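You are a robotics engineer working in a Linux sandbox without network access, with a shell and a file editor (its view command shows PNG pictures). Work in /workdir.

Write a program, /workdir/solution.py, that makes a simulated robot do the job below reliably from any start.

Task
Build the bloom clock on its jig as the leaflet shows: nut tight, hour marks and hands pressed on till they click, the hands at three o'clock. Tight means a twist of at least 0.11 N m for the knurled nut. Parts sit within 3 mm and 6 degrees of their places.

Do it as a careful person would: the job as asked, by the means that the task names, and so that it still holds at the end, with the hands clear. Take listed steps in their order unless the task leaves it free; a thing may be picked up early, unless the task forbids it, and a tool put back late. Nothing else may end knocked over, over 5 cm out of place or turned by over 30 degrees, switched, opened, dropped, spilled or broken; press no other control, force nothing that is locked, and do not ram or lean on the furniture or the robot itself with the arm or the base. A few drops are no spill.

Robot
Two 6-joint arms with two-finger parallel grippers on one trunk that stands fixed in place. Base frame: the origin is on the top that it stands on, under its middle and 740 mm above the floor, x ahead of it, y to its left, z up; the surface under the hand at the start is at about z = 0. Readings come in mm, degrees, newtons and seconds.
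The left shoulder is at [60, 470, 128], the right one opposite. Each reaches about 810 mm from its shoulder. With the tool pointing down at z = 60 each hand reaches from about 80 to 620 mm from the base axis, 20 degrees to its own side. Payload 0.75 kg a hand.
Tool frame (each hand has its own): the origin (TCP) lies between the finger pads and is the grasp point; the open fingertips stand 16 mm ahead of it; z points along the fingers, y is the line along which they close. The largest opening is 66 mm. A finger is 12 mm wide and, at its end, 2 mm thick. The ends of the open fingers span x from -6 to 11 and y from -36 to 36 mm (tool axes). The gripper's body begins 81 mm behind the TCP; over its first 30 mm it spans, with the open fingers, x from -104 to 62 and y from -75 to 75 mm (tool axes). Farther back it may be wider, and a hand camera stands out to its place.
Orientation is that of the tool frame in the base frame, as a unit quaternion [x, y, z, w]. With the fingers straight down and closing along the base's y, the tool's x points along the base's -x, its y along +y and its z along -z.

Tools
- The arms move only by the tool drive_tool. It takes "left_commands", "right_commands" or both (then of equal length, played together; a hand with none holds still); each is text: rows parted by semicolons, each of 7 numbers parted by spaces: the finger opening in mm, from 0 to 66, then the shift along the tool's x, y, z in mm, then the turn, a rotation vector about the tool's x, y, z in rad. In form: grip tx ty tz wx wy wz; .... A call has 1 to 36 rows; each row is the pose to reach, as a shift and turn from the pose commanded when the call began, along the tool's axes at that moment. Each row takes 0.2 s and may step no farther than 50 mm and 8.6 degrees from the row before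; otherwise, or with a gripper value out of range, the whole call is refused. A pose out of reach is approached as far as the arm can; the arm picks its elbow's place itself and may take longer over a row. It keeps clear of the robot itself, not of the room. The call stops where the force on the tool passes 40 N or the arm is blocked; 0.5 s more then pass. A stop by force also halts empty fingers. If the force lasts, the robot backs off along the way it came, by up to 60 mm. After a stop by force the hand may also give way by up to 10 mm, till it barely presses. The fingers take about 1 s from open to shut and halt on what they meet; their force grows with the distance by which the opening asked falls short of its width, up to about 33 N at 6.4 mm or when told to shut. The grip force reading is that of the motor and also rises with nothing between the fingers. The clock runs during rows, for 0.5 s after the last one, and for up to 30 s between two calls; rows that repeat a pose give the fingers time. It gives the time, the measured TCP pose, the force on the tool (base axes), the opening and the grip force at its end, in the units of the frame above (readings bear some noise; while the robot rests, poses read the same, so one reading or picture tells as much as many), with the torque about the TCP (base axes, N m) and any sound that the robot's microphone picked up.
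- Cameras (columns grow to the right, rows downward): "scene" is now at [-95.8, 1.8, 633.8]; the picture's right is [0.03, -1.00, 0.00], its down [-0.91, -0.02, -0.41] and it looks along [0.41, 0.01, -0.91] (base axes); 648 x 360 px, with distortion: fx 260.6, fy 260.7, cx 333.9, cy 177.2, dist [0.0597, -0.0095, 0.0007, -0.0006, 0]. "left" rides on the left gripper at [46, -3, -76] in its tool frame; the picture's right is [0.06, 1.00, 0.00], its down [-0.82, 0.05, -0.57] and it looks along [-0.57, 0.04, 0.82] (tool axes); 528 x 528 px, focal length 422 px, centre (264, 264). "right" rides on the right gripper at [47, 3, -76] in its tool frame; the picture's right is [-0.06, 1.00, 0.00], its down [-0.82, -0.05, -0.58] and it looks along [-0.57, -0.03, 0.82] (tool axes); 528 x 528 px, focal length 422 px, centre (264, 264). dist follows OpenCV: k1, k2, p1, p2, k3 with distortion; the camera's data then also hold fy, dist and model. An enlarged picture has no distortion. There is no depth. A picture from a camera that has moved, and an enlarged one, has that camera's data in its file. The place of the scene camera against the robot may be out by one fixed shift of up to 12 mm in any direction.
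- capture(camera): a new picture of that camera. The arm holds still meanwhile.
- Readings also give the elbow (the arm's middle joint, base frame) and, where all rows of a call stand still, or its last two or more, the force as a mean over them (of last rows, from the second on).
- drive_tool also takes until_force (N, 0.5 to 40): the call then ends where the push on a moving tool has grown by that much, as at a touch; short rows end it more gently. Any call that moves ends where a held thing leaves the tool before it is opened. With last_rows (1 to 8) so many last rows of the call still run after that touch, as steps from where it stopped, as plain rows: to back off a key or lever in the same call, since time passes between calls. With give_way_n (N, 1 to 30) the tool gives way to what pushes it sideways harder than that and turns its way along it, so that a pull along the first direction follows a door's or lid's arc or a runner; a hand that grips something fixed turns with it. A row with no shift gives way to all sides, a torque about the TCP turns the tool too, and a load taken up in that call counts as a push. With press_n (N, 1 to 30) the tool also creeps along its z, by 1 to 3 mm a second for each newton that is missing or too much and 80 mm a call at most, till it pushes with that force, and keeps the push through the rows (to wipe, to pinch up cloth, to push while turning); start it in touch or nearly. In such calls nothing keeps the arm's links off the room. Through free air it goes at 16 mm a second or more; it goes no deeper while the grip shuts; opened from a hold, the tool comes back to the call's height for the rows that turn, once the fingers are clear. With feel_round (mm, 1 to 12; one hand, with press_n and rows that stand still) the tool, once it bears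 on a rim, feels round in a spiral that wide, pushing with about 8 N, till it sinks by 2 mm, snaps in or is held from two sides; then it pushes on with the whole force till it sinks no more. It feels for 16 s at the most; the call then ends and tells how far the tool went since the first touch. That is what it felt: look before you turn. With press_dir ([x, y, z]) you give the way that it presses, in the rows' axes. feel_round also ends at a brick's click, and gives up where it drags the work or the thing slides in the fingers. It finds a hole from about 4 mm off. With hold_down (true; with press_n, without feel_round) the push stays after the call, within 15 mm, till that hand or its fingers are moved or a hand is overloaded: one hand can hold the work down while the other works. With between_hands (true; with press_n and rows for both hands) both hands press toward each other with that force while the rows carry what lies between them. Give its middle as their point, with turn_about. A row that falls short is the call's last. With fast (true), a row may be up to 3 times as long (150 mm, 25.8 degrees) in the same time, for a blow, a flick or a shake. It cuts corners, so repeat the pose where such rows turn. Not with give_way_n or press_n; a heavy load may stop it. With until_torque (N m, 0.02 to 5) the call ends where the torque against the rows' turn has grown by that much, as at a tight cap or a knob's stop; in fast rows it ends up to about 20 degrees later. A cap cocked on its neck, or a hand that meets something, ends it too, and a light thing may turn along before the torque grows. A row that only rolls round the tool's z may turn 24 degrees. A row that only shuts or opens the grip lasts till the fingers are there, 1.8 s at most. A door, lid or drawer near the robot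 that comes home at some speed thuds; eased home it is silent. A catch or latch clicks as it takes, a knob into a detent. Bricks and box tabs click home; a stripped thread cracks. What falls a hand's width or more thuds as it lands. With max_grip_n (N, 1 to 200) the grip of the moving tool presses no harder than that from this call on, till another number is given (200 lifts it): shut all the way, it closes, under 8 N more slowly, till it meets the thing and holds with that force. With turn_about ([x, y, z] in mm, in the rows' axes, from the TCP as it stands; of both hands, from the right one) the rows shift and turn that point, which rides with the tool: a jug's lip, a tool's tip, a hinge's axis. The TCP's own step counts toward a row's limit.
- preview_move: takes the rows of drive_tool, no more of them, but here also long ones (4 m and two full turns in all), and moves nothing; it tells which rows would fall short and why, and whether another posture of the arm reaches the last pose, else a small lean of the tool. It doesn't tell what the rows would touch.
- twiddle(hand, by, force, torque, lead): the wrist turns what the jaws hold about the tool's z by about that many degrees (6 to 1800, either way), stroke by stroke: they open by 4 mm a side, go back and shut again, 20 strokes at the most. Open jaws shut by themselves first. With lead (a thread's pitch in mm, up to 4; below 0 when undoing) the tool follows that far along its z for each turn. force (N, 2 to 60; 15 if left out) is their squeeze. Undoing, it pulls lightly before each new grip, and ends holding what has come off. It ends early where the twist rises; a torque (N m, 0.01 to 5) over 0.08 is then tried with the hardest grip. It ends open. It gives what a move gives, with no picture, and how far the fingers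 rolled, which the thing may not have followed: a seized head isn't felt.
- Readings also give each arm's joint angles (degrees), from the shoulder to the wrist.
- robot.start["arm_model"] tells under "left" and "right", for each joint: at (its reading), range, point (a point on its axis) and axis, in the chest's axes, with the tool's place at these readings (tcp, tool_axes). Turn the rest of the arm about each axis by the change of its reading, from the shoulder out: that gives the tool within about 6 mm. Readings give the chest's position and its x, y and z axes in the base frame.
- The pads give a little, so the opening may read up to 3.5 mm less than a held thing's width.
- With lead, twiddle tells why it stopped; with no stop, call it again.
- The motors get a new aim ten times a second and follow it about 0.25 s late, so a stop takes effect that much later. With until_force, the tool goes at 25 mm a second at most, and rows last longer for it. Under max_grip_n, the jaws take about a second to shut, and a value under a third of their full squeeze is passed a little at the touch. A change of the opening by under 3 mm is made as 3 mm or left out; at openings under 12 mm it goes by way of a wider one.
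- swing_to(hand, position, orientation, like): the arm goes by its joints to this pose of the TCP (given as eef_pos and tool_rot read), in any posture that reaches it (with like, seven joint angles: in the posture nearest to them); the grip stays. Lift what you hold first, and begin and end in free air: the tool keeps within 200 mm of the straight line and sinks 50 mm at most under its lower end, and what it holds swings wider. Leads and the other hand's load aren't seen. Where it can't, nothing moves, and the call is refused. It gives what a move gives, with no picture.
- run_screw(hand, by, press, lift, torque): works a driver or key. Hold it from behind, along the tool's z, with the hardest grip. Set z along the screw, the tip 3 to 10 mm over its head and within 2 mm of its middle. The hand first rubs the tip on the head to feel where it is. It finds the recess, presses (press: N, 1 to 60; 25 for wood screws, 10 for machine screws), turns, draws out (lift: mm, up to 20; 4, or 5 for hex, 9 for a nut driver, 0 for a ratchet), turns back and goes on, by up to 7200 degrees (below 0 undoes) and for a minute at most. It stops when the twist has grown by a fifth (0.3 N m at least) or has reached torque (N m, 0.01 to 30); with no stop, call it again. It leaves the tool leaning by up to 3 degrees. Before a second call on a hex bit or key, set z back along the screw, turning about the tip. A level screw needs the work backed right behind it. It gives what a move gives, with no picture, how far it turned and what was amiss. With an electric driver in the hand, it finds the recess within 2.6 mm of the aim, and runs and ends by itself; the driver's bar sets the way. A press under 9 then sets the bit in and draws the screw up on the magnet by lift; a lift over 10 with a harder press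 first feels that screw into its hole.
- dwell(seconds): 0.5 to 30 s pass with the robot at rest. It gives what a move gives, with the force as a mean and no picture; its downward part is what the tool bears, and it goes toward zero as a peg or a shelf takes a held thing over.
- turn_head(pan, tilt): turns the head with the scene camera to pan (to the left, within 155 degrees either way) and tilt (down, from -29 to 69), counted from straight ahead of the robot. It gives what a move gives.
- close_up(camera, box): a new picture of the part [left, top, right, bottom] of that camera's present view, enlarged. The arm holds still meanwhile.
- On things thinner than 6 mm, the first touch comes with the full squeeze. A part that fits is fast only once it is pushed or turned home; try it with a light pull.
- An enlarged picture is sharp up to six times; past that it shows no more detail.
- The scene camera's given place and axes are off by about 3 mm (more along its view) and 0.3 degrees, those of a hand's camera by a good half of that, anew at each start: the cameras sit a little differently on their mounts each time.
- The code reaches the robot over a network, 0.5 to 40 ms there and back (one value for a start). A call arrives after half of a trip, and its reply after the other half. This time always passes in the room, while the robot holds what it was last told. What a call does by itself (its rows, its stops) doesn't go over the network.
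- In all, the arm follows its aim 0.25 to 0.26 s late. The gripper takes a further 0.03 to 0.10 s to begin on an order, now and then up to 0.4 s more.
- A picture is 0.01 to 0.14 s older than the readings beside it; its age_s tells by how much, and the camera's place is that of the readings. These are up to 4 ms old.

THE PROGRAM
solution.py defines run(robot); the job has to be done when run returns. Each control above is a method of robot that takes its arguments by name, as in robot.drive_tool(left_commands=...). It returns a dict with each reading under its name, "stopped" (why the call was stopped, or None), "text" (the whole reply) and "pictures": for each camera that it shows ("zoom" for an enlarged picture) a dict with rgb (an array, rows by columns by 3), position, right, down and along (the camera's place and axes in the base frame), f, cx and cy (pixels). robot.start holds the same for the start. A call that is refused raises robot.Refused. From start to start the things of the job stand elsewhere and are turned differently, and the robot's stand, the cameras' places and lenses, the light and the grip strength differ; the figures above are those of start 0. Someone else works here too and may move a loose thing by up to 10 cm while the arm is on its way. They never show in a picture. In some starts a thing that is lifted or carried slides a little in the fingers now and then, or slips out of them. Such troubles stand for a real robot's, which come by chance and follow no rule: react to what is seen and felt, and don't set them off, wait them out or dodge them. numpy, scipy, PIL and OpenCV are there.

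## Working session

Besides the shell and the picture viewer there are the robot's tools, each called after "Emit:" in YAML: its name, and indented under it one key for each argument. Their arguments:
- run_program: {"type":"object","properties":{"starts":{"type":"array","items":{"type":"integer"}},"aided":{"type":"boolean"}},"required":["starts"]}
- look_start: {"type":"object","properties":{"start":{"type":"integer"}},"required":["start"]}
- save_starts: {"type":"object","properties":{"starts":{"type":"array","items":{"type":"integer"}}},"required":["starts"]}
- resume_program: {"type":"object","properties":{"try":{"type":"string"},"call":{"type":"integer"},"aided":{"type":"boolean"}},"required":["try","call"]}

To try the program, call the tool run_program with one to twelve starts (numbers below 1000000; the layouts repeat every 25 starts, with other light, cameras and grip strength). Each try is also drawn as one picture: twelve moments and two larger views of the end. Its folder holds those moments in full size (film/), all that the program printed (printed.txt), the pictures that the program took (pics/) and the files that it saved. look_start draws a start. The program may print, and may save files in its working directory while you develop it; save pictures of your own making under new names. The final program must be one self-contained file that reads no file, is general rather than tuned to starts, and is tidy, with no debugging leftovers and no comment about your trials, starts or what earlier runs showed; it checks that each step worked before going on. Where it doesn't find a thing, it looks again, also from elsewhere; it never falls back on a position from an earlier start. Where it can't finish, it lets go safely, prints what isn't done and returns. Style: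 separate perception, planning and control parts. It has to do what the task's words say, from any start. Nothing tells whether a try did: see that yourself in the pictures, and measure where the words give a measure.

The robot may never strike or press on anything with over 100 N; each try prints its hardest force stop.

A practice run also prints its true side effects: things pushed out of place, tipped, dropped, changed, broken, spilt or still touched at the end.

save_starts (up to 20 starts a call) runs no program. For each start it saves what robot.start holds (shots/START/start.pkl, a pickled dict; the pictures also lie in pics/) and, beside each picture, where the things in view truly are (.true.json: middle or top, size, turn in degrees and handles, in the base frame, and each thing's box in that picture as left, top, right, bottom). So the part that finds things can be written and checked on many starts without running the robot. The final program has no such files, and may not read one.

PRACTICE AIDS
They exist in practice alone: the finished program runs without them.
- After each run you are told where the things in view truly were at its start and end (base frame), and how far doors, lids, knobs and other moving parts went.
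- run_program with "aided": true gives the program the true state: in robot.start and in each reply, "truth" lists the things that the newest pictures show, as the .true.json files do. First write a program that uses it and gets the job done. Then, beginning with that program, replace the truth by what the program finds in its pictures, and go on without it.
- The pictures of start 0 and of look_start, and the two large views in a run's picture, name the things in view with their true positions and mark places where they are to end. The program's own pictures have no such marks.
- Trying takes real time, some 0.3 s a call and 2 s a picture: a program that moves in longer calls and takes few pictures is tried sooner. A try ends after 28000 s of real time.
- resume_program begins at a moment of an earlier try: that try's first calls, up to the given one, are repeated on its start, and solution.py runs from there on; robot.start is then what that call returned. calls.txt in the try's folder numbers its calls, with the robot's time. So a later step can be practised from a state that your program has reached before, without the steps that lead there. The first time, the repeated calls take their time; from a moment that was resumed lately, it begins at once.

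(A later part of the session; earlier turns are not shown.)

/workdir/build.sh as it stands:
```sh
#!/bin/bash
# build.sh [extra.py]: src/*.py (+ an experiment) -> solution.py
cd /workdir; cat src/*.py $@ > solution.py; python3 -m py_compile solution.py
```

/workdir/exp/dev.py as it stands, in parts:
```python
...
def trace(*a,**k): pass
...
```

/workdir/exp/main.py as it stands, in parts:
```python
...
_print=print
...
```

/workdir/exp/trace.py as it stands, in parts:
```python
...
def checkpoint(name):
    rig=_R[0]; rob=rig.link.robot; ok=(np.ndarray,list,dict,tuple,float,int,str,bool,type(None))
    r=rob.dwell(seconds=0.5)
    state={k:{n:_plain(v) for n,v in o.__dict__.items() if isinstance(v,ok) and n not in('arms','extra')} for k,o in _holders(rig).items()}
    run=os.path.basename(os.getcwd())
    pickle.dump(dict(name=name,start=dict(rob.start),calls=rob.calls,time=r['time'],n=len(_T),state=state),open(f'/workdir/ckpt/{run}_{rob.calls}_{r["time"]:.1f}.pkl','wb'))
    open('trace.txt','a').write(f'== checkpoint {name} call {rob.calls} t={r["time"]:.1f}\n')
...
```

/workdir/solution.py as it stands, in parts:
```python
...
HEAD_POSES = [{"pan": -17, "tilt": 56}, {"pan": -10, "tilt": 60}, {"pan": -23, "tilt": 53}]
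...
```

```bash
cd /workdir; cp solution.py tmp/final_055pre.py; cat > final.sh <<'EOF'
#!/bin/bash
# the final file: src without the development lines
cd /workdir
cat src/*.py | grep -v '^ *\(trace(\|LOG\|shares = \[round\|shares.append\|checkpoint(\)' | python3 -c "
import sys,re
s=sys.stdin.read()
s=re.sub(r'\n+(# ={20,}\n# [^\n]+\n# ={20,})',r'\n\n\n\1',s)
sys.stdout.write(s)" > solution.py; python3 -m py_compile solution.py
EOF
./final.sh; python3 tmp/lint.py; cat exp/main.py tmp/stop.py; sed -n 700,1250p solution.py
```

```text
unused top ['run']
unused attrs set()
finger_outline unused ['frame']  
move unused [] UNDEFINED ['SQUEEZE']
long []
blank3 []
[]
def make(robot):
    J=Job(robot); J.rig.extra=dict(hand=J.hand,lefthand=J.supply.hands[1],pair=J.pair,job=J); return J.rig
def why(t):
    import traceback
    return str(t) if isinstance(t,Trouble) else 'Error '+traceback.format_exc()
def job(robot):
    rig,stage=begin(robot,make); J=rig.extra['job']; steps=J.steps(); names=[n for n,_ in steps]
    at=0 if stage is None else names.index(stage)+1
    for name,step in steps[at:]:
        if name in SKIP: continue
        if not carried_out(J,name,step):
            print('FAILED at',name); trace('FAILED',None,None)
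            if not GO_ON: return
        if name==STOP: break
    rig.make_way(); print('done')
SKIP=[]; STOP=None; GO_ON=False
_print=print
def print(*a):
    if a and ': ' not in str(a[0]): _print(*a)
STOP='small mark 8'


def locate_hole(view, face, hour):
    """Where an hour's hole is: the likeliest point on the line of sight to its ring."""
    (pixel,), (strength,) = find_rings(view, face, [hour], 4)
    if strength < 10:
        raise Trouble("an hour's hole is not to be seen")
    ray = view.ray(pixel)
    weighted = ray * [1, 1, 4]
    return view.eye + ray * ((apply(face, HOUR_HOLES[hour]) - view.eye) @ weighted) / (ray @ weighted)


def face_upright(view, face):
    """Turns the face's frame by quarters till its x points to twelve, by the pink in the painting."""
    angles = -3.0 * (np.arange(120) - 2)
    points = np.array([[rot_z(angle)[:, 0] * radius for angle in angles] for radius in (62, 65, 83, 86)])
    pink = view.sample(view.channel(1, 0, -1), view.project(apply(face, points))).mean(0).reshape(24, 5).mean(1)
    likeness = [np.corrcoef(np.roll(pink, -6 * quarter), PINKNESS)[0, 1] for quarter in range(4)]
    return face @ pose(rotation=rot_z(-90 * int(np.argmax(likeness)))) if max(likeness) > 0.5 else None


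def spot_face(view, around, reach):
    """The middle of the face's ring of purple paint, within reach of a point, to about a centimetre."""
    middle, per_mm = pose(around), 0.5
    rim = int(FACE_RADIUS * per_mm)
    red, green, blue = np.moveaxis(view.flatten(view.rgb, middle, reach + FACE_RADIUS, per_mm), -1, 0)
    paint = ((red > 1.3 * green + 3) & (blue > 1.15 * green + 2)).astype(np.float32)
    place, score = peak(cv2.filter2D(paint, -1, ring_kernel(55, FACE_RADIUS, 15, per_mm))[rim:-rim, rim:-rim])
    return apply(middle, [*place / per_mm, 0]) if score > 0.2 else None


# ======================================================================================
# Perception: finding things roughly, in an overhead picture in which the table's grey is 100
# ======================================================================================

BENCH_MIDDLE, BENCH_REACH = (BENCH_LOW + BENCH_HIGH) / 2, (BENCH_HIGH - BENCH_LOW).max() / 2


def best_match(view, image, height, kernels, per_mm, middle=BENCH_MIDDLE, reach=BENCH_REACH):
    """The level frame at which one of these kernels, listed by their turn, fits an image best, and how well."""
    rim = max(len(kernel) for kernel in kernels.values()) // 2
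    flat = view.flatten(image.astype(np.float32), pose([*middle[:2], height]), reach + rim / per_mm, per_mm)
    matches = {turn: peak(cv2.matchTemplate(flat, kernel, cv2.TM_CCORR)) for turn, kernel in kernels.items()}
    turn = max(matches, key=lambda turn: matches[turn][1])
    return pose([*middle[:2] + matches[turn][0] / per_mm, 0], rot_z(turn)), matches[turn][1]


def patches(view, mask, least, most):
    """The pixels of each patch in a mask whose area on the table lies between these, in square mm."""
    count, labels, stats, _ = cv2.connectedComponentsWithStats(mask.astype(np.uint8))
    for label in range(1, count):
        left, top, width, height, size = stats[label]
        if least < size / view.scale(view.on_plane([left, top], 0)) ** 2 < most:
            yield np.argwhere(labels[top:top + height, left:left + width] == label)[:, ::-1] + [left + 0.5, top + 0.5]


def values_at(image, pixels):
    return image[pixels[:, 1].astype(int), pixels[:, 0].astype(int)]


def tidied(mask, gaps, specks=1):
    """A mask with its narrow gaps filled and its narrow specks taken away; both widths are in pixels."""
    closed = cv2.morphologyEx(mask.astype(np.uint8), cv2.MORPH_CLOSE, cv2.getStructuringElement(cv2.MORPH_ELLIPSE, (gaps, gaps)))
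    return cv2.morphologyEx(closed, cv2.MORPH_OPEN, cv2.getStructuringElement(cv2.MORPH_ELLIPSE, (specks, specks)))


def wood_mask(view):
    return (yellow_share(view) > 0.25) & (view.rgb[..., 1] > 0.6 * view.rgb[..., 0])


def gold_mask(view):
    red, green, _ = np.moveaxis(view.rgb, -1, 0)
    share = yellow_share(view)
    return ((share > 0.61) | (share > 0.3) & (red > 190)) & (green > 0.5 * red)


def find_leaflet(view, jig):
    """The frame in the middle of the leaflet's foot, with x pointing behind it, by its white margin behind the jig."""
    kernels = {turn: box_kernel((5, LEAFLET_HALF_WIDTH), 12, turn, 0.4, front_only=True) for turn in range(-24, 25)}
    frame, score = best_match(view, np.clip(view.rgb.min(2) - 95, 0, 30), 0, kernels, 0.4, apply(jig, [230, 0, 0]), 220)
    return frame @ pose([-10, 0, 0]) if score > 8 else None


def find_jig(view):
    """The jig's frame, by its round base and its two screws."""
    wood = wood_mask(view)
    frame, score = best_match(view, wood, JIG_TOP, {0: ring_kernel(0, JIG_RADIUS, 12, 0.5)}, 0.5)
    matches = [best_match(view, ~wood, screw[2], {0: ring_kernel(0, 4, 4, 2)}, 2, screw, 18) for screw in apply(frame, JIG_SCREWS)]
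    left, right = (screw[:3, 3] for screw, _ in matches)
    if min(score, *(strength for _, strength in matches)) < 0.4 or abs(flat_distance(left, right) - 2 * JIG_SCREWS[0, 1]) > 6:
        return None
    return pose((left + right) / 2, rot_z(heading(left - right) - 90))


def find_board(view, jig):
    """The frame of the board on which some of the parts are laid out."""
    wood = (yellow_share(view) > 0.25).astype(np.float32)
    cv2.fillConvexPoly(wood, view.project(apply(jig, circle(JIG_RADIUS + 3, JIG_TOP))).astype(np.int32), 0)
    kernels = {turn: box_kernel(np.add(BOARD_HALF, 3), 10, turn, 0.3) for turn in range(-42, 43, 3)}
    frame, score = best_match(view, wood, BOARD_TOP / 2, kernels, 0.3)
    if score < 0.55:
        return None
    corners = box_corners((-BOARD_HALF[0], -BOARD_HALF[1], 0), (*BOARD_HALF, BOARD_TOP))
    image = 100 * yellow_share(view).clip(0, 0.42)
    return fit_outline([view], lambda view, frame: [(image, silhouette_edges(view, frame, corners, 6))],
                       frame, (5, 5, 0, 0, 0, 3), (8, 4, 2)).frame


def find_movement(view, bench):
    """Gold with a dark square case round it."""
    dark = (brightness(view) < 62) & (view.rgb.min(2) > 0.65 * view.rgb.max(2))
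    gold = tidied(gold_mask(view), 5)
    kernels = {turn: box_kernel((CASE_HALF + 2, CASE_HALF + 2), 10, turn, 0.5) for turn in range(-45, 45, 5)}
    cases = []
    for pixels in patches(view, gold, 8, 400):
        foot = bench.foot_under(view, pixels.mean(0), 25)
        if view.flatten(dark.astype(np.float32), pose(foot + CASE_TOP * UP), 20, 0.5).mean() > 0.55:
            cases.append((*best_match(view, dark | gold, foot[2] + CASE_TOP / 2, kernels, 0.5, foot, 14), foot[2]))
    frame, score, height = max(cases, key=lambda case: case[1], default=(None, 0, 0))
    return [Part("movement", shifted(frame, height * UP))] if score > 0.5 else []


def find_marks(view, bench):
    """Gold patches, the largest first, each taken to stand upright."""
    sized = []
    for pixels in patches(view, tidied(gold_mask(view), 5, 7), 75, 900):
        foot = bench.foot_under(view, pixels.mean(0), 9)
        if bench.on_board(foot, 8):
            foot = view.on_plane(pixels.mean(0), BOARD_TOP - MARK_PIN + 9) - 9 * UP
        slant = flat_distance(foot, view.eye) / view.eye[2]
        sized.append((len(pixels) / view.scale(foot) ** 2 / (195 + 130 * slant), foot))
    return [Part("large mark" if size > 1 else "small mark", pose(foot)) for size, foot in sorted(sized, key=lambda item: -item[0])]


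def find_washer(view, bench):
    washers = []
    for pixels in patches(view, (redness(view) > 20) & (yellow_share(view) > 0.62), 250, 900):
        foot = view.on_plane(pixels.mean(0), WASHER_REST + 1.5) - 1.5 * UP
        if bench.board is None or flat_distance(foot, apply(bench.board, BOARD_POST)) > 12:
            foot = bench.foot_under(view, pixels.mean(0), 1.5)
        washers.append(Part("washer", pose(foot)))
    return washers


def find_hands(view, bench):
    """Teal patches: the hub is where one is thickest, the tip lies farthest from it."""
    mask, hands = (tealness(view) > 22) & (view.rgb[..., 0] < 0.5 * view.rgb[..., 1]), []
    thickness = cv2.distanceTransform(tidied(mask, 13), cv2.DIST_L2, 5)
    for pixels in patches(view, mask, 220, 1100):
        depth = values_at(thickness, pixels)
        hub = bench.foot_under(view, pixels[depth > 0.8 * depth.max()].mean(0), 4)
        reaches = view.on_plane(pixels, hub[2] + 1) - hub
        tip = reaches[np.argmax(np.linalg.norm(reaches, axis=1))]
        kind = min(BLADE_LENGTH, key=lambda kind: abs(BLADE_LENGTH[kind] - 1 - np.linalg.norm(tip)))
        hands.append(Part(kind, pose(hub, rot_z(heading(tip)))))
    return hands


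def find_nut(view, bench):
    """Dark bores with an even grey ring round them, the clearest first."""
    per_mm, light = view.scale(np.zeros(3)), brightness(view)
    grey = (view.rgb.min(2) > 0.75 * view.rgb.max(2)) & (light > 62)
    ring, bore = (np.maximum(ring_kernel(*radii, 1, per_mm), 0) for radii in ((5.5, 9.5), (0, 3.4)))
    shade = cv2.filter2D(light, -1, bore) / (cv2.filter2D(light, -1, ring) + 1)
    likely = (shade < 0.5) & (cv2.filter2D(grey.astype(np.float32), -1, ring) > 0.9)
    spots = sorted(patches(view, likely, 0, 60), key=lambda pixels: values_at(shade, pixels).min())
    return [Part("nut", pose(bench.foot_under(view, pixels.mean(0), 9))) for pixels in spots]


def find_parts(view, bench):
    """All that looks like a loose part of the kit and lies where one can."""
    for part in bench.fitted:
        bodies = map(turned_body, PIECES[part.kind]) if part.kind == "movement" else bodies_of(part.kind)
        for corners in (apply(part.frame, body) for body in bodies):
            if not bench.on_face(corners[0]) or corners[:, 2].max() > bench.face[2, 3] + 1:
                view.paint_over(corners, (100, 100, 100), 4)
    cases = find_movement(view, bench) if bench.lacks("movement") else []
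    others = [part for find in (find_marks, find_washer, find_hands, find_nut) for part in find(view, bench)
              if not any(flat_distance(part.frame[:3, 3], case.frame[:3, 3]) < 1.2 * CASE_HALF for case in cases)]
    return [part for part in cases + others if bench.may_lie_at(part.frame[:3, 3])]


# ======================================================================================
# Perception: measuring things closely, with a hand's camera
# ======================================================================================

def turned_body(piece):
    return np.concatenate([circle(radius, height, 40) for radius, height in piece])


def case_body():
    """The movement's case, with its rounded edges."""
    insets = np.array([(0, 2, 2), (2, 0, 2), (2, 2, 0), (0.6, 0.6, 2), (0.6, 2, 0.6), (2, 0.6, 0.6)])
    return np.concatenate([box_corners(CASE_BOX[0] + inset, CASE_BOX[1] - inset) for inset in insets])


def blade_body(kind):
    length, width = BLADE_LENGTH[kind], BLADE_HALF_WIDTH[kind]
    corners = [(5.5, 2.93), (0.72 * length, width), (length, 0)]
    return np.array([(x, side * y, z) for x, y in corners for side in (-1, 1) for z in (0, 0.9)])


@lru_cache(maxsize=None)
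def bodies_of(kind):
    """The corners of each convex body of a part."""
    extra = [case_body()] if kind == "movement" else [blade_body(kind)] if kind in BLADE_LENGTH else []
    return [turned_body(piece) for piece in PIECES[kind]] + extra


def corners_of(part):
    return apply(part.frame, np.concatenate(bodies_of(part.kind)))


def centre_of(part):
    """The middle of the box round a part."""
    corners = corners_of(part)
    return (corners.min(0) + corners.max(0)) / 2


def tilt_of_sight(view, frame):
    """How far from its axis a part is seen."""
    return angle_between(frame[:3, 2], view.eye - frame[:3, 3])


def mark_outline(kind, view, frame):
    """What is seen at a graze mirrors its surroundings, so the edges of such faces are left out."""
    pin, head = (turned_body(piece) for piece in PIECES[kind])
    end, (_, bevel, top), eye = PIECES[kind][0][0], PIECES[kind][1], apply(inverse(frame), view.eye)

    def facing(edges, rise):
        return (unit(eye - edges[:, 0]) * unit(unit(edges[:, 0] * [1, 1, 0]) + rise * UP)).sum(1)

    stem, rim = (silhouette_edges(view, frame, body, 1.0, [other]) for body, other in ((pin, head), (head, pin)))
    if unit(eye - top[1] * UP)[2] > 0.06:
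        upper, lower = circle_edges(*top, 40), circle_edges(*bevel, 32)
        creases = np.r_[upper[np.abs(facing(upper, 1) - 0.25) > 0.25], lower[facing(lower, 0) > 0.2]]
        return [(goldness(view), np.r_[stem, rim[rim[:, 0, 2] < bevel[1] - 0.1]]), (view.rgb, creases)]
    creases = [(view.rgb, np.r_[circle_edges(*end, 10), silhouette_edges(view, frame, pin, 1.5)])] if eye[2] < 0 else []
    return [(goldness(view), np.r_[stem, rim]), *creases]


def cap_outline(kind, view, frame):
    """The top of an upright mark; its sides may mirror what it stands on."""
    return [(view.rgb, silhouette_edges(view, frame, turned_body(PIECES[kind][1][1:]), 1.0))]


def washer_outline(kind, view, frame):
    return [(redness(view), silhouette_edges(view, frame, turned_body(PIECES[kind][0]), 1.2))]


def nut_outline(kind, view, frame):
    radius, top = PIECES[kind][0][-1]
    rise = 90 - tilt_of_sight(view, frame)
    bore, height = (BORE[kind], top) if rise > 0 else (NUT_COUNTERSINK, 0)
    end = [circle_edges(bore, height, 32), circle_edges(radius, height, 32)] if abs(rise) > 10 else []
    side = [silhouette_edges(view, frame, turned_body(PIECES[kind][0]), 1.2)] if abs(rise) < 25 or abs(frame[2, 2]) < 0.5 else []
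    return [(view.rgb, np.concatenate(end + side))]


def hand_outline(kind, view, frame):
    hub, blade, (radius, top) = turned_body(PIECES[kind][0]), blade_body(kind), PIECES[kind][0][-1]
    rings = np.r_[circle_edges(BORE[kind], top, 16), circle_edges(radius, top, 20)]
    creases = [(view.rgb, rings)] if tilt_of_sight(view, frame) < 80 else []
    return [(tealness(view), silhouette_edges(view, frame, hub, 1.0, [blade])),
            (tealness(view), silhouette_edges(view, frame, blade, 2.0, [hub])), *creases]


def shaft_outline(lowest, view, frame):
    """The movement's threaded bush, its white sleeve and its pin, from a height upward."""
    images = goldness(view), view.channel(-0.6, 0, 1.3), goldness(view)
< truncated lines 298-307 >
... 0) & (np.abs(eye[:2]) > CASE_HALF)
    case[:, :2] -= 0.12 * (CASE_TOP - case[:, 2:]) * grazed * np.sign(eye[:2])
    return [(darkness(view), silhouette_edges(view, frame, case, 2.0, shaft))] + shaft_outline(0, view, frame)


OUTLINES = {"small mark": mark_outline, "large mark": mark_outline, "washer": washer_outline, "nut": nut_outline,
            "hour hand": hand_outline, "minute hand": hand_outline, "movement": movement_outline}


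def outline_of(kind):
    return partial(OUTLINES[kind], kind)


def jig_outline(view, frame):
    base = turned_body([(JIG_RADIUS, 0), (JIG_RADIUS, JIG_TOP - 0.5)])
    tops = [circle_edges(POST_RADIUS - 0.4, POST_TOP, 12) + [place, np.zeros(3)] for place in circle(POST_CIRCLE, 0, 6)]
    bracket = [(NEST_OUTER, NEST_GAP), (NEST_OUTER, NEST_OUTER), (NEST_GAP, NEST_OUTER),
               (NEST_GAP, NEST_INNER), (NEST_INNER, NEST_INNER), (NEST_INNER, NEST_GAP)]
    tops += [polygon_edges(np.c_[bracket, np.full(6, NEST_TOP)] @ rot_z(turn), 3) for turn in range(0, 360, 90)]
    return [(woodness(view), silhouette_edges(view, frame, base, 6)), (view.rgb, np.concatenate(tops))]


def finger_outline(opening, view, frame):
    corners = np.array([[-4.2, 0.6, 8], [-1.6, -0.13, 16], [9.0, -0.13, 16], [10.2, 7.3, 6]]) + [0, opening / 2, 0]
    return [(darkness(view), polygon_edges(chain, 0.8, closed=False)) for chain in (corners[::-1], corners * [1, -1, 1])]


def resting(kind, middle, floor, turn):
    """A part that rests on a top with this turn, with its middle over a place."""
    frame = pose(middle, turn) @ pose(-GRIPS[kind].middle * UP)
    return Part(kind, shifted(frame, (floor - corners_of(Part(kind, frame))[:, 2].min()) * UP))


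def locate_shaft(view, movement, lowest):
    """The movement's frame, shifted level to where its shaft is seen, which is bare from a height upward."""
    outline, middle = partial(shaft_outline, lowest), (lowest + height_of("movement")) / 2
    seen = apply(search_outline(view, outline, movement, 4, 0.4).frame, middle * UP)
    frame = pose(view.on_plane(view.project(seen), movement[2, 3] + middle) - middle * UP, movement[:3, :3])
    frame, share, _ = fit_outline([view], outline, frame, (1, 1, 0, 0, 0, 0), (0.8, 0.5, 0.3))
    if share < 0.5:
        raise Trouble("the movement's shaft is not to be seen")
    return frame


def kinds_like(kind):
    return [other for other in PIECES if family(other) == family(kind)]


def ways_to_lie(part):
    """How a part that was found roughly may truly lie on a level top."""
    kind, frame = part
    if kind in (*MARKS, "nut"):
        turns = [np.eye(3), rot_y(180)] + [rot_z(way) @ rot_y(tilt) for tilt in (44, 90) for way in range(0, 360, 15) if kind in MARKS]
        return [resting(size, middle_of(part), corners_of(part)[:, 2].min(), turn) for size in kinds_like(kind) for turn in turns]
    turns = [0] if kind in ROUND else np.arange(-9, 9.1, 1.5)
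    return [Part(size, frame @ pose(rotation=rot_z(turn))) for size in kinds_like(kind) for turn in turns]


def ways_to_fall(part):
    """How a part that was found roughly may lie or lean in any way."""
    if part.kind in BLADE_LENGTH:
        ways = [way for way in range(0, 360, 4) if abs(wrap(way - heading(part.frame[:3, 0]), 180)) < 35]
        turns = [rot_z(way) @ rot_y(dip) @ rot_x(roll) for way in ways for dip in range(-45, 31, 15) for roll in range(0, 360, 45)]
    else:
        tilts = range(0, {"washer": 91, "movement": 31}.get(part.kind, 181), 15)
        axes = [rot_z(way) @ rot_y(tilt) for tilt in tilts
                for way in np.linspace(0, 360, int(24 * np.sin(np.radians(tilt))) + 1, endpoint=False)]
        turns = [axis @ rot_z(spin) for axis in axes for spin in ([0] if part.kind in ROUND else range(0, 90, 6))]
    parts = [Part(size, pose(rotation=turn)) for size in kinds_like(part.kind) for turn in turns]
    return [Part(other.kind, shifted(other.frame, centre_of(part) - centre_of(other))) for other in parts]


def ways_to_turn(part):
    """How a part may have turned about its axis."""
    spins = [0] if part.kind in ROUND else np.arange(-24, 24.1, 2)
    return [Part(part.kind, part.frame @ pose(rotation=rot_z(spin))) for spin in spins]


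def ways_to_slide(part):
    """How a part may have slid down between the fingers."""
    return [Part(part.kind, shifted(part.frame, -depth * UP)) for depth in range(0, 17 if part.kind == "movement" else 7, 2)]


def ways_to_pivot(part, closing):
    """How a part may have turned between fingers that close along a direction."""
    middle = pose(middle_of(part))
    pivots = [middle @ nudge(np.r_[0, 0, 0, angle * closing]) @ inverse(middle) for angle in range(-28, 29, 4)]
    return [Part(kind, pivot @ frame) for pivot in pivots for kind, frame in ways_to_turn(part)]


def fit_part(view, guesses, reach, tilt=0.0, held=False):
    """The kind and the fit of the best of some guesses.

    The part is sought within reach across the line of sight, and its axis within the tilt.
    Unless it is held, it keeps the height that was guessed.
    """
    found = [(search_outline(view, outline_of(guess.kind), guess.frame, reach), guess) for guess in guesses]
    found.sort(key=lambda item: -evidence(item[0]))
    fits = []
    for (frame, _, _), (kind, guess) in found[:4]:
        if not held:
            frame = pose(view.on_plane(view.project(frame[:3, 3]), guess[2, 3]), frame[:3, :3])
        lean = max(tilt, 5.0 if abs(frame[2, 2]) < 0.9 and len(guesses) > 1 else 0.0)
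        spin = 0.0 if kind in ROUND else 3.0
        fits.append((kind, fit_outline([view], outline_of(kind), frame, (2, 2, 2 * held, lean, lean, spin))))
    return max(fits, key=lambda item: evidence(item[1]))


def measure_part(view, guesses, reach, tilt=0.0, held=False):
    """The best of some guesses, fitted to a picture; None if none of them fits."""
    kind, fit = fit_part(view, guesses, reach, tilt, held)
    return Part(kind, fit.frame) if fit.share > 0.6 else None


def measure_lying(view, part):
    """The kind and the fit of a part that was found roughly, if it lies on a level top, be that higher or lower than was thought."""
    kind, fit = fit_part(view, ways_to_lie(part), 16 if part.kind == "movement" else 10)
    turns = (0, 0, 0 if kind in ROUND else 3) if abs(fit.frame[2, 2]) > 0.97 else (4, 4, 0)
    free = fit_outline([view], outline_of(kind), fit.frame, (8, 8, 8, *turns))
    on_other_top = abs(free.frame[2, 3] - fit.frame[2, 3]) > 2.5 and free.frame[2, 3] > -1.5
    return kind, free if kind != "movement" and on_other_top and free.share > max(fit.share, 0.8) else fit


def crossing(eyes, points):
    """Where the lines from some eyes through some points come nearest to each other."""
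    across = [np.eye(3) - np.outer(ray, ray) for ray in unit(np.subtract(points, eyes))]
    return np.linalg.solve(sum(across), sum(matrix @ eye for matrix, eye in zip(across, eyes)))


def measure_fallen(views, part):
    """The kind and the fit of a part that lies or leans in any way, from two pictures."""
    def sought(view, guess):
        return search_outline(view, outline_of(guess.kind), guess.frame, 16, 1.1)

    def fitted(kind, found):
        outline, spreads = outline_of(kind), np.array([4, 4, 4, 12, 12, 12 * (kind not in ROUND)])
        frame = pose(crossing([view.eye for view in views], [fit.frame[:3, 3] for fit in found]), found[0].frame[:3, :3])
        frame = fit_outline(views, outline, frame, spreads, (3, 2, 1.2, 0.8)).frame
        return Fit(frame, *np.mean([fit_outline([view], outline, frame, spreads / 8)[1:] for view in views], 0))

    first = sorted(((sought(views[0], guess), guess) for guess in ways_to_fall(part)), key=lambda item: -item[0].share)
    both = [(guess.kind, [fit, sought(views[1], guess)]) for fit, guess in first[:150]]
    both.sort(key=lambda item: -sum(fit.share for fit in item[1]))
    fits = [(kind, fitted(kind, found)) for kind, found in both[:16]]
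    return max(fits, key=lambda item: item[1].share)


def measure_on_rim(views, part):
    """The kind and the fit of a nut that stands on its rim; before the painting, that can't be told."""
    floor = corners_of(part)[:, 2].min()
    guesses = [resting(part.kind, middle_of(part), floor, rot_z(way) @ rot_y(90)) for way in range(0, 360, 10)]
    fits = [fit_part(view, guesses, 12)[1] for view in views if floor < NEST_FLOOR]
    return part.kind, max(fits, key=lambda fit: fit.share, default=Fit(part.frame, 0.0, 0))


def measure_loose(views, part):
    """How a part that was found roughly lies; None if that is not plain from one picture, or not made out in two."""
    kind, fit = max((measure_lying(view, part) for view in views), key=lambda item: item[1].share)
    if fit.share < 0.84 and len(views) > 1:
        other_kind, other = (measure_on_rim if part.kind == "nut" else measure_fallen)(views, part)
        if other.share > fit.share + 0.08:
            kind, fit = other_kind, other
    return levelled(Part(kind, fit.frame)) if fit.share > (0.68 if len(views) > 1 else 0.84) else None


def measure_cap(view, mark):
    """An upright mark, as it is seen by its top alone; None if it is not there."""
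    outline = partial(cap_outline, mark.kind)
    frame, share, _ = fit_outline([view], outline, search_outline(view, outline, mark.frame, 4).frame, (1, 1, 1, 0, 0, 0))
    top = view.project(apply(frame, circle(3, height_of(mark.kind))))
    golden = view.sample(gold_mask(view).astype(np.float32), top[None]).mean()
    return Part(mark.kind, frame) if share > 0.8 and golden > 0.5 else None


def measure_again(view, part):
    """A loose part that has been examined, as it is seen from where the hand is about to take it; None if it is not there."""
    seen = measure_part(view, [part], 4, 0.0 if abs(part.frame[2, 2]) > 0.97 else 2.0)
    return measure_cap(view, part) if seen is None and part.kind in MARKS and part.frame[2, 2] > 0.97 else seen


def measure_seated(view, part):
    """A part that was pressed in, as it is seen in its seat; None if it is not there."""
    seen = measure_cap(view, part) if part.kind in MARKS else measure_part(view, ways_to_turn(part), 5, held=True)
    near = seen is not None and flat_distance(seen.frame[:3, 3], part.frame[:3, 3]) < 3 and seen.frame[2, 3] > part.frame[2, 3] - 3
    return seen if near else None


def measure_in_fingers(view, part, closing):
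    """A held part as it is seen, also if it has slid or turned; None if it is not there."""
    def bettered(fit, guesses):
        other = fit if fit.share > 0.88 else fit_part(view, guesses, 7, 3.0, held=True)[1]
        return other if other.share > fit.share + 0.05 and evidence(other) > evidence(fit) + 3 else fit

    fit = fit_outline([view], outline_of(part.kind), part.frame, (2, 2, 2, 3, 3, 3 * (part.kind not in ROUND)))
    fit = bettered(fit, ways_to_slide(part))
    fit = bettered(fit, ways_to_pivot(part, closing) + ways_to_pivot(Part(part.kind, fit.frame), closing))
    return Part(part.kind, fit.frame) if fit.share > 0.55 else None


# ======================================================================================
# Calibration: where the arms and the cameras truly are
# ======================================================================================

Sighting = namedtuple("Sighting", "camera stated seen place")


class Calibration:
    """The errors of the joints' readings, the arms' bases and the cameras, fitted to sightings of the face and of the fingertips."""

    # How large the errors may be: of each arm's joints, of its base, of its camera, and of the scene camera.
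    SPREADS = np.array([[2.5] * 6] * 2 + [[3.5, 3.5, 1.5, 0.35, 0.35, 0.05]] * 2 + [[1.2, 1.2, 2, 0.25, 0.25, 0.25]] * 2
                       + [[8, 8, 8, 0.3, 0.3, 0.3]])

    def __init__(self, mount_turns):
        self.stated_mounts = {side: pose(CAMERA_PLACE[side], mount_turns[side]) for side in SHOULDER}
        self.forget()

    def forget(self):
        self.errors = np.zeros_like(self.SPREADS)
        self.offsets, self.bases, self.mounts = self.meaning(self.errors)
        self.fingertips = {}
        self.faces = []
        self.heights = []
        self.sightings = []

    def meaning(self, errors):
        """Each arm's true joint angles less its read ones, its base, and each camera's pose in its tool's or stated frame."""
        bases = {side: pose(SHOULDER[side]) @ nudge(error) for side, error in zip(SHOULDER, errors[2:])}
        mounts = {side: self.stated_mounts[side] @ nudge(error) for side, error in zip(SHOULDER, errors[4:])}
        return dict(zip(SHOULDER, errors)), bases, {**mounts, "scene": nudge(errors[6])}

    def add_face(self, face, height):
        """Starts a new place at which the face lies still, with its painted side at a known height."""
        self.faces.append(face)
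        self.heights.append(height)

    def add_sighting(self, camera, stated, seen):
        """The face's pose as a camera sees it; `stated` is the scene camera's stated pose, or an arm's read joints."""
        self.sightings.append(Sighting(camera, stated, seen, len(self.faces) - 1))

    def add_fingertips(self, side, seen):
        """The point between the fingertips as that hand's camera sees it."""
        self.fingertips[side] = seen

    def solve(self):
        """Fits everything anew; each miss counts in units of its expected scatter."""
        def unpack(values):
            errors, changes = np.split(values.reshape(-1, 6), [len(self.errors)])
            return errors, [face @ nudge(change) for face, change in zip(self.faces, changes)]

        def misses(values):
            errors, faces = unpack(values)
            offsets, bases, mounts = self.meaning(errors)
            result = []
            for camera, stated, seen, place in self.sightings:
                carrier = stated if camera == "scene" else tool_pose(bases[camera], stated + offsets[camera])
                expected = inverse(carrier @ mounts[camera]) @ faces[place]
                turn = np.degrees(cv2.Rodrigues(expected[:3, :3] @ seen[:3, :3].T)[0].ravel())
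                miss = np.r_[(expected[:3, 3] - seen[:3, 3]) / (0.1 + 0.0006 * seen[2, 3]), turn / 0.08]
                result.append(miss / (1 + (miss @ miss / 40) ** 2) ** 0.125)
            result += [(apply(mounts[side], seen) - FINGERTIPS) / 0.2 for side, seen in self.fingertips.items()]
            result += [np.r_[face[:2, 2] / 0.002, (face[2, 3] - height) / 0.15] for face, height in zip(faces, self.heights)]
            return np.concatenate(result + [(errors / self.SPREADS).ravel()])

        start = np.r_[self.errors.ravel(), np.zeros(6 * len(self.faces))]
        fit = least_squares(misses, start, method="lm", max_nfev=5 * (len(start) + 1))
        self.errors, self.faces = unpack(fit.x)
        self.offsets, self.bases, self.mounts = self.meaning(self.errors)


# ======================================================================================
# Planning: what stands where, and how near an arm comes to it
```

```bash
cd /workdir; grep -n "^def run" -A12 exp/trace.py | head -30; cat > tmp/heads.py <<'EOF'
_make=make
def make(robot):
    k=1+int(abs(robot.start['right_eef_pos'][0])*10)%2
    HEAD_POSES[:]=HEAD_POSES[k:]+HEAD_POSES[:k]; _print('head',HEAD_POSES[0])
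    return _make(robot)
EOF
./build.sh exp/trace.py exp/main.py tmp/heads.py
```

```text
78:def run(robot):
79-    import traceback
80-    try: job(robot)
81-    except Exception: open('trace.txt','a').write(traceback.format_exc()); print('EXC')
```

Emit:
run_program:
  starts: [91,92,93,94,100,111]

```text
start 91: the program ran to its end; ended at 1206 s after 987 calls; force stops 0; side effects: none; picture: runs/055_start91/film.png
truly, at the start (base frame, mm): clock movement middle [470.0, -237.0, 25.0], turned -165.0 degrees; rubber washer middle [357.0, -359.0, 23.0], turned -91.0 degrees; painted clock face middle [278.0, 109.0, 48.0], turned -62.0 degrees; knurled nut middle [112.0, -159.0, 5.0], turned -77.0 degrees; large hour mark middle [402.0, -185.0, 8.0], turned 176.0 degrees; small hour mark middle [350.0, -158.0, 7.0], turned 154.0 degrees; small hour mark middle [323.0, -248.0, 14.0], turned -91.0 degrees; large hour mark middle [395.0, -250.0, 14.0], turned -91.0 degrees; small hour mark middle [221.0, -149.0, 7.0], turned -107.0 degrees; small hour mark middle [214.0, -209.0, 7.0], turned 90.0 degrees; large hour mark middle [394.0, -286.0, 14.0], turned -91.0 degrees; small hour mark middle [360.0, -213.0, 14.0], turned -91.0 degrees; small hour mark middle [290.0, -276.0, 6.0], turned -91.0 degrees; large hour mark middle [394.0, -322.0, 14.0], turned -91.0 degrees; small hour mark middle [358.0, -285.0, 14.0], turned -91.0 degrees; small hour mark middle [264.0, -263.0, 7.0], turned -100.0 degrees
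truly, at the end (base frame, mm): painted clock face middle [308.0, -61.0, 62.0], turned -91.0 degrees; knurled nut middle [308.0, -60.0, 69.0], turned -94.0 degrees; large hour mark middle [309.0, 13.0, 67.0], turned 107.0 degrees; small hour mark middle [346.0, 3.0, 67.0], turned 109.0 degrees; small hour mark middle [344.0, -125.0, 67.0], turned -92.0 degrees; large hour mark middle [234.0, -60.0, 67.0], turned -63.0 degrees; small hour mark middle [272.0, 4.0, 67.0], turned -63.0 degrees; small hour mark middle [244.0, -23.0, 67.0], turned 103.0 degrees; large hour mark middle [382.0, -62.0, 67.0], turned -92.0 degrees; small hour mark middle [372.0, -98.0, 67.0], turned -93.0 degrees; small hour mark middle [373.0, -24.0, 67.0], turned 153.0 degrees; large hour mark middle [307.0, -135.0, 67.0], turned -77.0 degrees; small hour mark middle [270.0, -124.0, 67.0], turned -63.0 degrees; small hour mark middle [243.0, -97.0, 67.0], turned -60.0 degrees; hour hand middle [308.0, -80.0, 79.0], turned -90.0 degrees; minute hand middle [337.0, -61.0, 87.0], turned -91.0 degrees
head {'pan': -10, 'tilt': 60}
done

start 92: the program ran to its end; ended at 1313 s after 1028 calls; force stops 0; side effects: none; picture: runs/055_start92/film.png
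truly, at the start (base frame, mm): clock movement middle [431.0, 17.0, 25.0], turned 81.0 degrees; rubber washer middle [353.0, -357.0, 23.0], turned -90.0 degrees; painted clock face middle [210.0, 151.0, 48.0], turned -62.0 degrees; knurled nut middle [207.0, -170.0, 5.0], turned 68.0 degrees; large hour mark middle [482.0, -80.0, 7.0], turned -9.0 degrees; small hour mark middle [183.0, -59.0, 7.0], turned -130.0 degrees; small hour mark middle [271.0, -239.0, 7.0], turned 78.0 degrees; large hour mark middle [389.0, -247.0, 14.0], turned -90.0 degrees; small hour mark middle [212.0, -295.0, 7.0], turned 171.0 degrees; small hour mark middle [317.0, -319.0, 14.0], turned -90.0 degrees; large hour mark middle [472.0, -305.0, 7.0], turned -132.0 degrees; small hour mark middle [439.0, -154.0, 7.0], turned -51.0 degrees; small hour mark middle [447.0, -237.0, 7.0], turned -121.0 degrees; large hour mark middle [474.0, -379.0, 7.0], turned -180.0 degrees; small hour mark middle [353.0, -283.0, 14.0], turned -90.0 degrees; small hour mark middle [441.0, -342.0, 7.0], turned 151.0 degrees
truly, at the end (base frame, mm): painted clock face middle [308.0, -60.0, 62.0], turned -90.0 degrees; knurled nut middle [308.0, -60.0, 69.0], turned 63.0 degrees; large hour mark middle [308.0, 14.0, 67.0], turned 5.0 degrees; small hour mark middle [271.0, 4.0, 67.0], turned -85.0 degrees; small hour mark middle [345.0, 4.0, 67.0], turned 102.0 degrees; large hour mark middle [234.0, -61.0, 67.0], turned -61.0 degrees; small hour mark middle [372.0, -97.0, 67.0], turned 171.0 degrees; small hour mark middle [271.0, -124.0, 67.0], turned -60.0 degrees; large hour mark middle [382.0, -60.0, 67.0], turned -87.0 degrees; small hour mark middle [372.0, -23.0, 67.0], turned -36.0 degrees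; small hour mark middle [244.0, -23.0, 67.0], turned -75.0 degrees; large hour mark middle [308.0, -134.0, 67.0], turned -105.0 degrees; small hour mark middle [345.0, -124.0, 67.0], turned -78.0 degrees; small hour mark middle [244.0, -97.0, 67.0], turned -165.0 degrees; hour hand middle [308.0, -80.0, 79.0], turned -90.0 degrees; minute hand middle [338.0, -61.0, 87.0], turned -91.0 degrees
head {'pan': -10, 'tilt': 60}
done

start 93: the program ran to its end; ended at 1208 s after 1031 calls; force stops 0; side effects: none; picture: runs/055_start93/film.png
truly, at the start (base frame, mm): clock movement middle [232.0, -170.0, 25.0], turned 135.0 degrees; rubber washer middle [403.0, -357.0, 23.0], turned -90.0 degrees; painted clock face middle [272.0, 141.0, 48.0], turned -95.0 degrees; knurled nut middle [121.0, -159.0, 5.0], turned 19.0 degrees; large hour mark middle [460.0, -139.0, 7.0], turned -33.0 degrees; large hour mark middle [502.0, -227.0, 7.0], turned 27.0 degrees; small hour mark middle [228.0, -240.0, 7.0], turned 66.0 degrees; small hour mark middle [258.0, -330.0, 7.0], turned 94.0 degrees; large hour mark middle [439.0, -283.0, 14.0], turned -90.0 degrees; small hour mark middle [439.0, -249.0, 14.0], turned -30.0 degrees; large hour mark middle [573.0, -236.0, 7.0], turned -101.0 degrees; small hour mark middle [403.0, -283.0, 14.0], turned -90.0 degrees; small hour mark middle [403.0, -319.0, 14.0], turned -90.0 degrees; hour hand middle [190.0, -353.0, 4.0], turned 14.0 degrees; minute hand middle [215.0, -442.0, 4.0], turned 177.0 degrees; oak frame strip middle [362.0, 463.0, 11.0], turned -179.0 degrees
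truly, at the end (base frame, mm): painted clock face middle [357.0, -61.0, 62.0], turned -92.0 degrees; knurled nut middle [357.0, -61.0, 69.0], turned -8.0 degrees; large hour mark middle [359.0, 13.0, 67.0], turned -81.0 degrees; small hour mark middle [322.0, 4.0, 67.0], turned 113.0 degrees; small hour mark middle [396.0, 2.0, 67.0], turned 95.0 degrees; large hour mark middle [431.0, -63.0, 67.0], turned 9.0 degrees; small hour mark middle [422.0, -26.0, 67.0], turned 137.0 degrees; small hour mark middle [294.0, -22.0, 67.0], turned 133.0 degrees; large hour mark middle [283.0, -59.0, 67.0], turned -77.0 degrees; small hour mark middle [420.0, -100.0, 67.0], turned -41.0 degrees; small hour mark middle [393.0, -126.0, 67.0], turned -18.0 degrees; large hour mark middle [355.0, -135.0, 67.0], turned -10.0 degrees; small hour mark middle [319.0, -124.0, 67.0], turned -66.0 degrees; small hour mark middle [292.0, -96.0, 67.0], turned -63.0 degrees; hour hand middle [357.0, -81.0, 79.0], turned -91.0 degrees; minute hand middle [387.0, -61.0, 87.0], turned -91.0 degrees
head {'pan': -23, 'tilt': 53}
done

start 94: the program ran to its end; ended at 1269 s after 1125 calls; force stops 0; side effects: none; picture: runs/055_start94/film.png
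truly, at the start (base frame, mm): clock movement middle [148.0, -87.0, 25.0], turned -32.0 degrees; rubber washer middle [353.0, -357.0, 23.0], turned -90.0 degrees; painted clock face middle [224.0, 201.0, 48.0], turned -112.0 degrees; knurled nut middle [169.0, -217.0, 5.0], turned -167.0 degrees; large hour mark middle [389.0, -211.0, 14.0], turned -90.0 degrees; small hour mark middle [317.0, -211.0, 14.0], turned -90.0 degrees; large hour mark middle [389.0, -247.0, 14.0], turned -90.0 degrees; small hour mark middle [317.0, -283.0, 14.0], turned -90.0 degrees; small hour mark middle [222.0, -219.0, 7.0], turned 60.0 degrees; large hour mark middle [389.0, -283.0, 14.0], turned -90.0 degrees; large hour mark middle [441.0, -313.0, 7.0], turned -24.0 degrees; small hour mark middle [197.0, -306.0, 7.0], turned -89.0 degrees; small hour mark middle [260.0, -344.0, 6.0], turned -63.0 degrees; hour hand middle [297.0, -416.0, 4.0], turned -138.0 degrees; minute hand middle [206.0, -383.0, 4.0], turned 140.0 degrees; oak frame strip middle [312.0, 463.0, 11.0], turned -179.0 degrees
truly, at the end (base frame, mm): painted clock face middle [308.0, -60.0, 62.0], turned -91.0 degrees; knurled nut middle [308.0, -60.0, 69.0], turned -165.0 degrees; large hour mark middle [306.0, -134.0, 67.0], turned -77.0 degrees; small hour mark middle [245.0, -21.0, 67.0], turned -62.0 degrees; small hour mark middle [373.0, -25.0, 67.0], turned -66.0 degrees; large hour mark middle [382.0, -62.0, 67.0], turned -92.0 degrees; small hour mark middle [270.0, -123.0, 67.0], turned -62.0 degrees; small hour mark middle [344.0, -125.0, 67.0], turned 57.0 degrees; large hour mark middle [234.0, -58.0, 67.0], turned -63.0 degrees; small hour mark middle [273.0, 5.0, 67.0], turned -4.0 degrees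; small hour mark middle [347.0, 3.0, 67.0], turned 166.0 degrees; large hour mark middle [310.0, 14.0, 67.0], turned -12.0 degrees; small hour mark middle [371.0, -98.0, 67.0], turned -48.0 degrees; small hour mark middle [243.0, -95.0, 67.0], turned -125.0 degrees; hour hand middle [307.0, -80.0, 79.0], turned -91.0 degrees; minute hand middle [337.0, -61.0, 87.0], turned -91.0 degrees
head {'pan': -23, 'tilt': 53}
done

start 100: the program ran to its end; ended at 1244 s after 1062 calls; force stops 0; side effects: none; picture: runs/055_start100/film.png
truly, at the start (base frame, mm): clock movement middle [197.0, -165.0, 25.0], turned 7.0 degrees; rubber washer middle [353.0, -357.0, 23.0], turned -90.0 degrees; painted clock face middle [250.0, 177.0, 48.0], turned -124.0 degrees; knurled nut middle [252.0, -284.0, 5.0], turned -14.0 degrees; large hour mark middle [427.0, -141.0, 7.0], turned -92.0 degrees; small hour mark middle [310.0, -161.0, 7.0], turned 172.0 degrees; small hour mark middle [233.0, -239.0, 7.0], turned -153.0 degrees; large hour mark middle [454.0, -228.0, 7.0], turned -1.0 degrees; small hour mark middle [317.0, -283.0, 14.0], turned -90.0 degrees; small hour mark middle [269.0, -338.0, 7.0], turned -66.0 degrees; large hour mark middle [494.0, -352.0, 7.0], turned 22.0 degrees; small hour mark middle [272.0, -184.0, 7.0], turned 124.0 degrees; small hour mark middle [353.0, -247.0, 14.0], turned -90.0 degrees; large hour mark middle [389.0, -319.0, 14.0], turned -90.0 degrees; small hour mark middle [353.0, -283.0, 14.0], turned -90.0 degrees; small hour mark middle [466.0, -282.0, 7.0], turned -144.0 degrees
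truly, at the end (base frame, mm): painted clock face middle [307.0, -61.0, 62.0], turned -88.0 degrees; knurled nut middle [308.0, -61.0, 69.0], turned -5.0 degrees; large hour mark middle [305.0, 13.0, 67.0], turned -106.0 degrees; small hour mark middle [342.0, 5.0, 67.0], turned 19.0 degrees; small hour mark middle [372.0, -96.0, 67.0], turned 179.0 degrees; large hour mark middle [381.0, -59.0, 67.0], turned 16.0 degrees; small hour mark middle [272.0, -126.0, 67.0], turned -58.0 degrees; small hour mark middle [370.0, -22.0, 67.0], turned -108.0 degrees; large hour mark middle [309.0, -134.0, 67.0], turned 83.0 degrees; small hour mark middle [242.0, -25.0, 67.0], turned 125.0 degrees; small hour mark middle [268.0, 3.0, 67.0], turned -103.0 degrees; large hour mark middle [233.0, -62.0, 67.0], turned -59.0 degrees; small hour mark middle [244.0, -99.0, 67.0], turned -58.0 degrees; small hour mark middle [346.0, -124.0, 67.0], turned -142.0 degrees; hour hand middle [309.0, -81.0, 79.0], turned -87.0 degrees; minute hand middle [337.0, -60.0, 87.0], turned -90.0 degrees
head {'pan': -23, 'tilt': 53}
done

start 111: the program ran to its end; ended at 1129 s after 989 calls; force stops 0; side effects: none; picture: runs/055_start111/film.png
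truly, at the start (base frame, mm): clock movement middle [124.0, -144.0, 25.0], turned -80.0 degrees; rubber washer middle [403.0, -407.0, 23.0], turned -90.0 degrees; painted clock face middle [347.0, 73.0, 48.0], turned -56.0 degrees; knurled nut middle [276.0, -393.0, 5.0], turned -155.0 degrees; large hour mark middle [439.0, -261.0, 14.0], turned -90.0 degrees; small hour mark middle [367.0, -261.0, 14.0], turned -90.0 degrees; small hour mark middle [367.0, -297.0, 14.0], turned -90.0 degrees; large hour mark middle [439.0, -297.0, 14.0], turned -90.0 degrees; small hour mark middle [367.0, -333.0, 14.0], turned -90.0 degrees; large hour mark middle [484.0, -354.0, 7.0], turned 129.0 degrees; small hour mark middle [485.0, -212.0, 7.0], turned 135.0 degrees; small hour mark middle [403.0, -297.0, 14.0], turned -90.0 degrees; large hour mark middle [343.0, -520.0, 7.0], turned -109.0 degrees; small hour mark middle [312.0, -349.0, 7.0], turned 35.0 degrees; hour hand middle [143.0, -323.0, 4.0], turned 159.0 degrees; minute hand middle [228.0, -467.0, 4.0], turned -174.0 degrees
truly, at the end (base frame, mm): painted clock face middle [358.0, -110.0, 62.0], turned -91.0 degrees; knurled nut middle [358.0, -110.0, 69.0], turned -129.0 degrees; large hour mark middle [432.0, -111.0, 67.0], turned -76.0 degrees; small hour mark middle [293.0, -145.0, 67.0], turned -61.0 degrees; small hour mark middle [322.0, -45.0, 67.0], turned -16.0 degrees; large hour mark middle [284.0, -108.0, 67.0], turned -76.0 degrees; small hour mark middle [423.0, -74.0, 67.0], turned -16.0 degrees; small hour mark middle [421.0, -148.0, 67.0], turned -175.0 degrees; large hour mark middle [359.0, -36.0, 67.0], turned 173.0 degrees; small hour mark middle [396.0, -46.0, 67.0], turned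 160.0 degrees; small hour mark middle [319.0, -173.0, 67.0], turned -76.0 degrees; large hour mark middle [356.0, -184.0, 67.0], turned -52.0 degrees; small hour mark middle [393.0, -175.0, 67.0], turned 150.0 degrees; small hour mark middle [294.0, -71.0, 67.0], turned 65.0 degrees; hour hand middle [358.0, -130.0, 79.0], turned -91.0 degrees; minute hand middle [388.0, -111.0, 87.0], turned -91.0 degrees
head {'pan': -10, 'tilt': 60}
done
```

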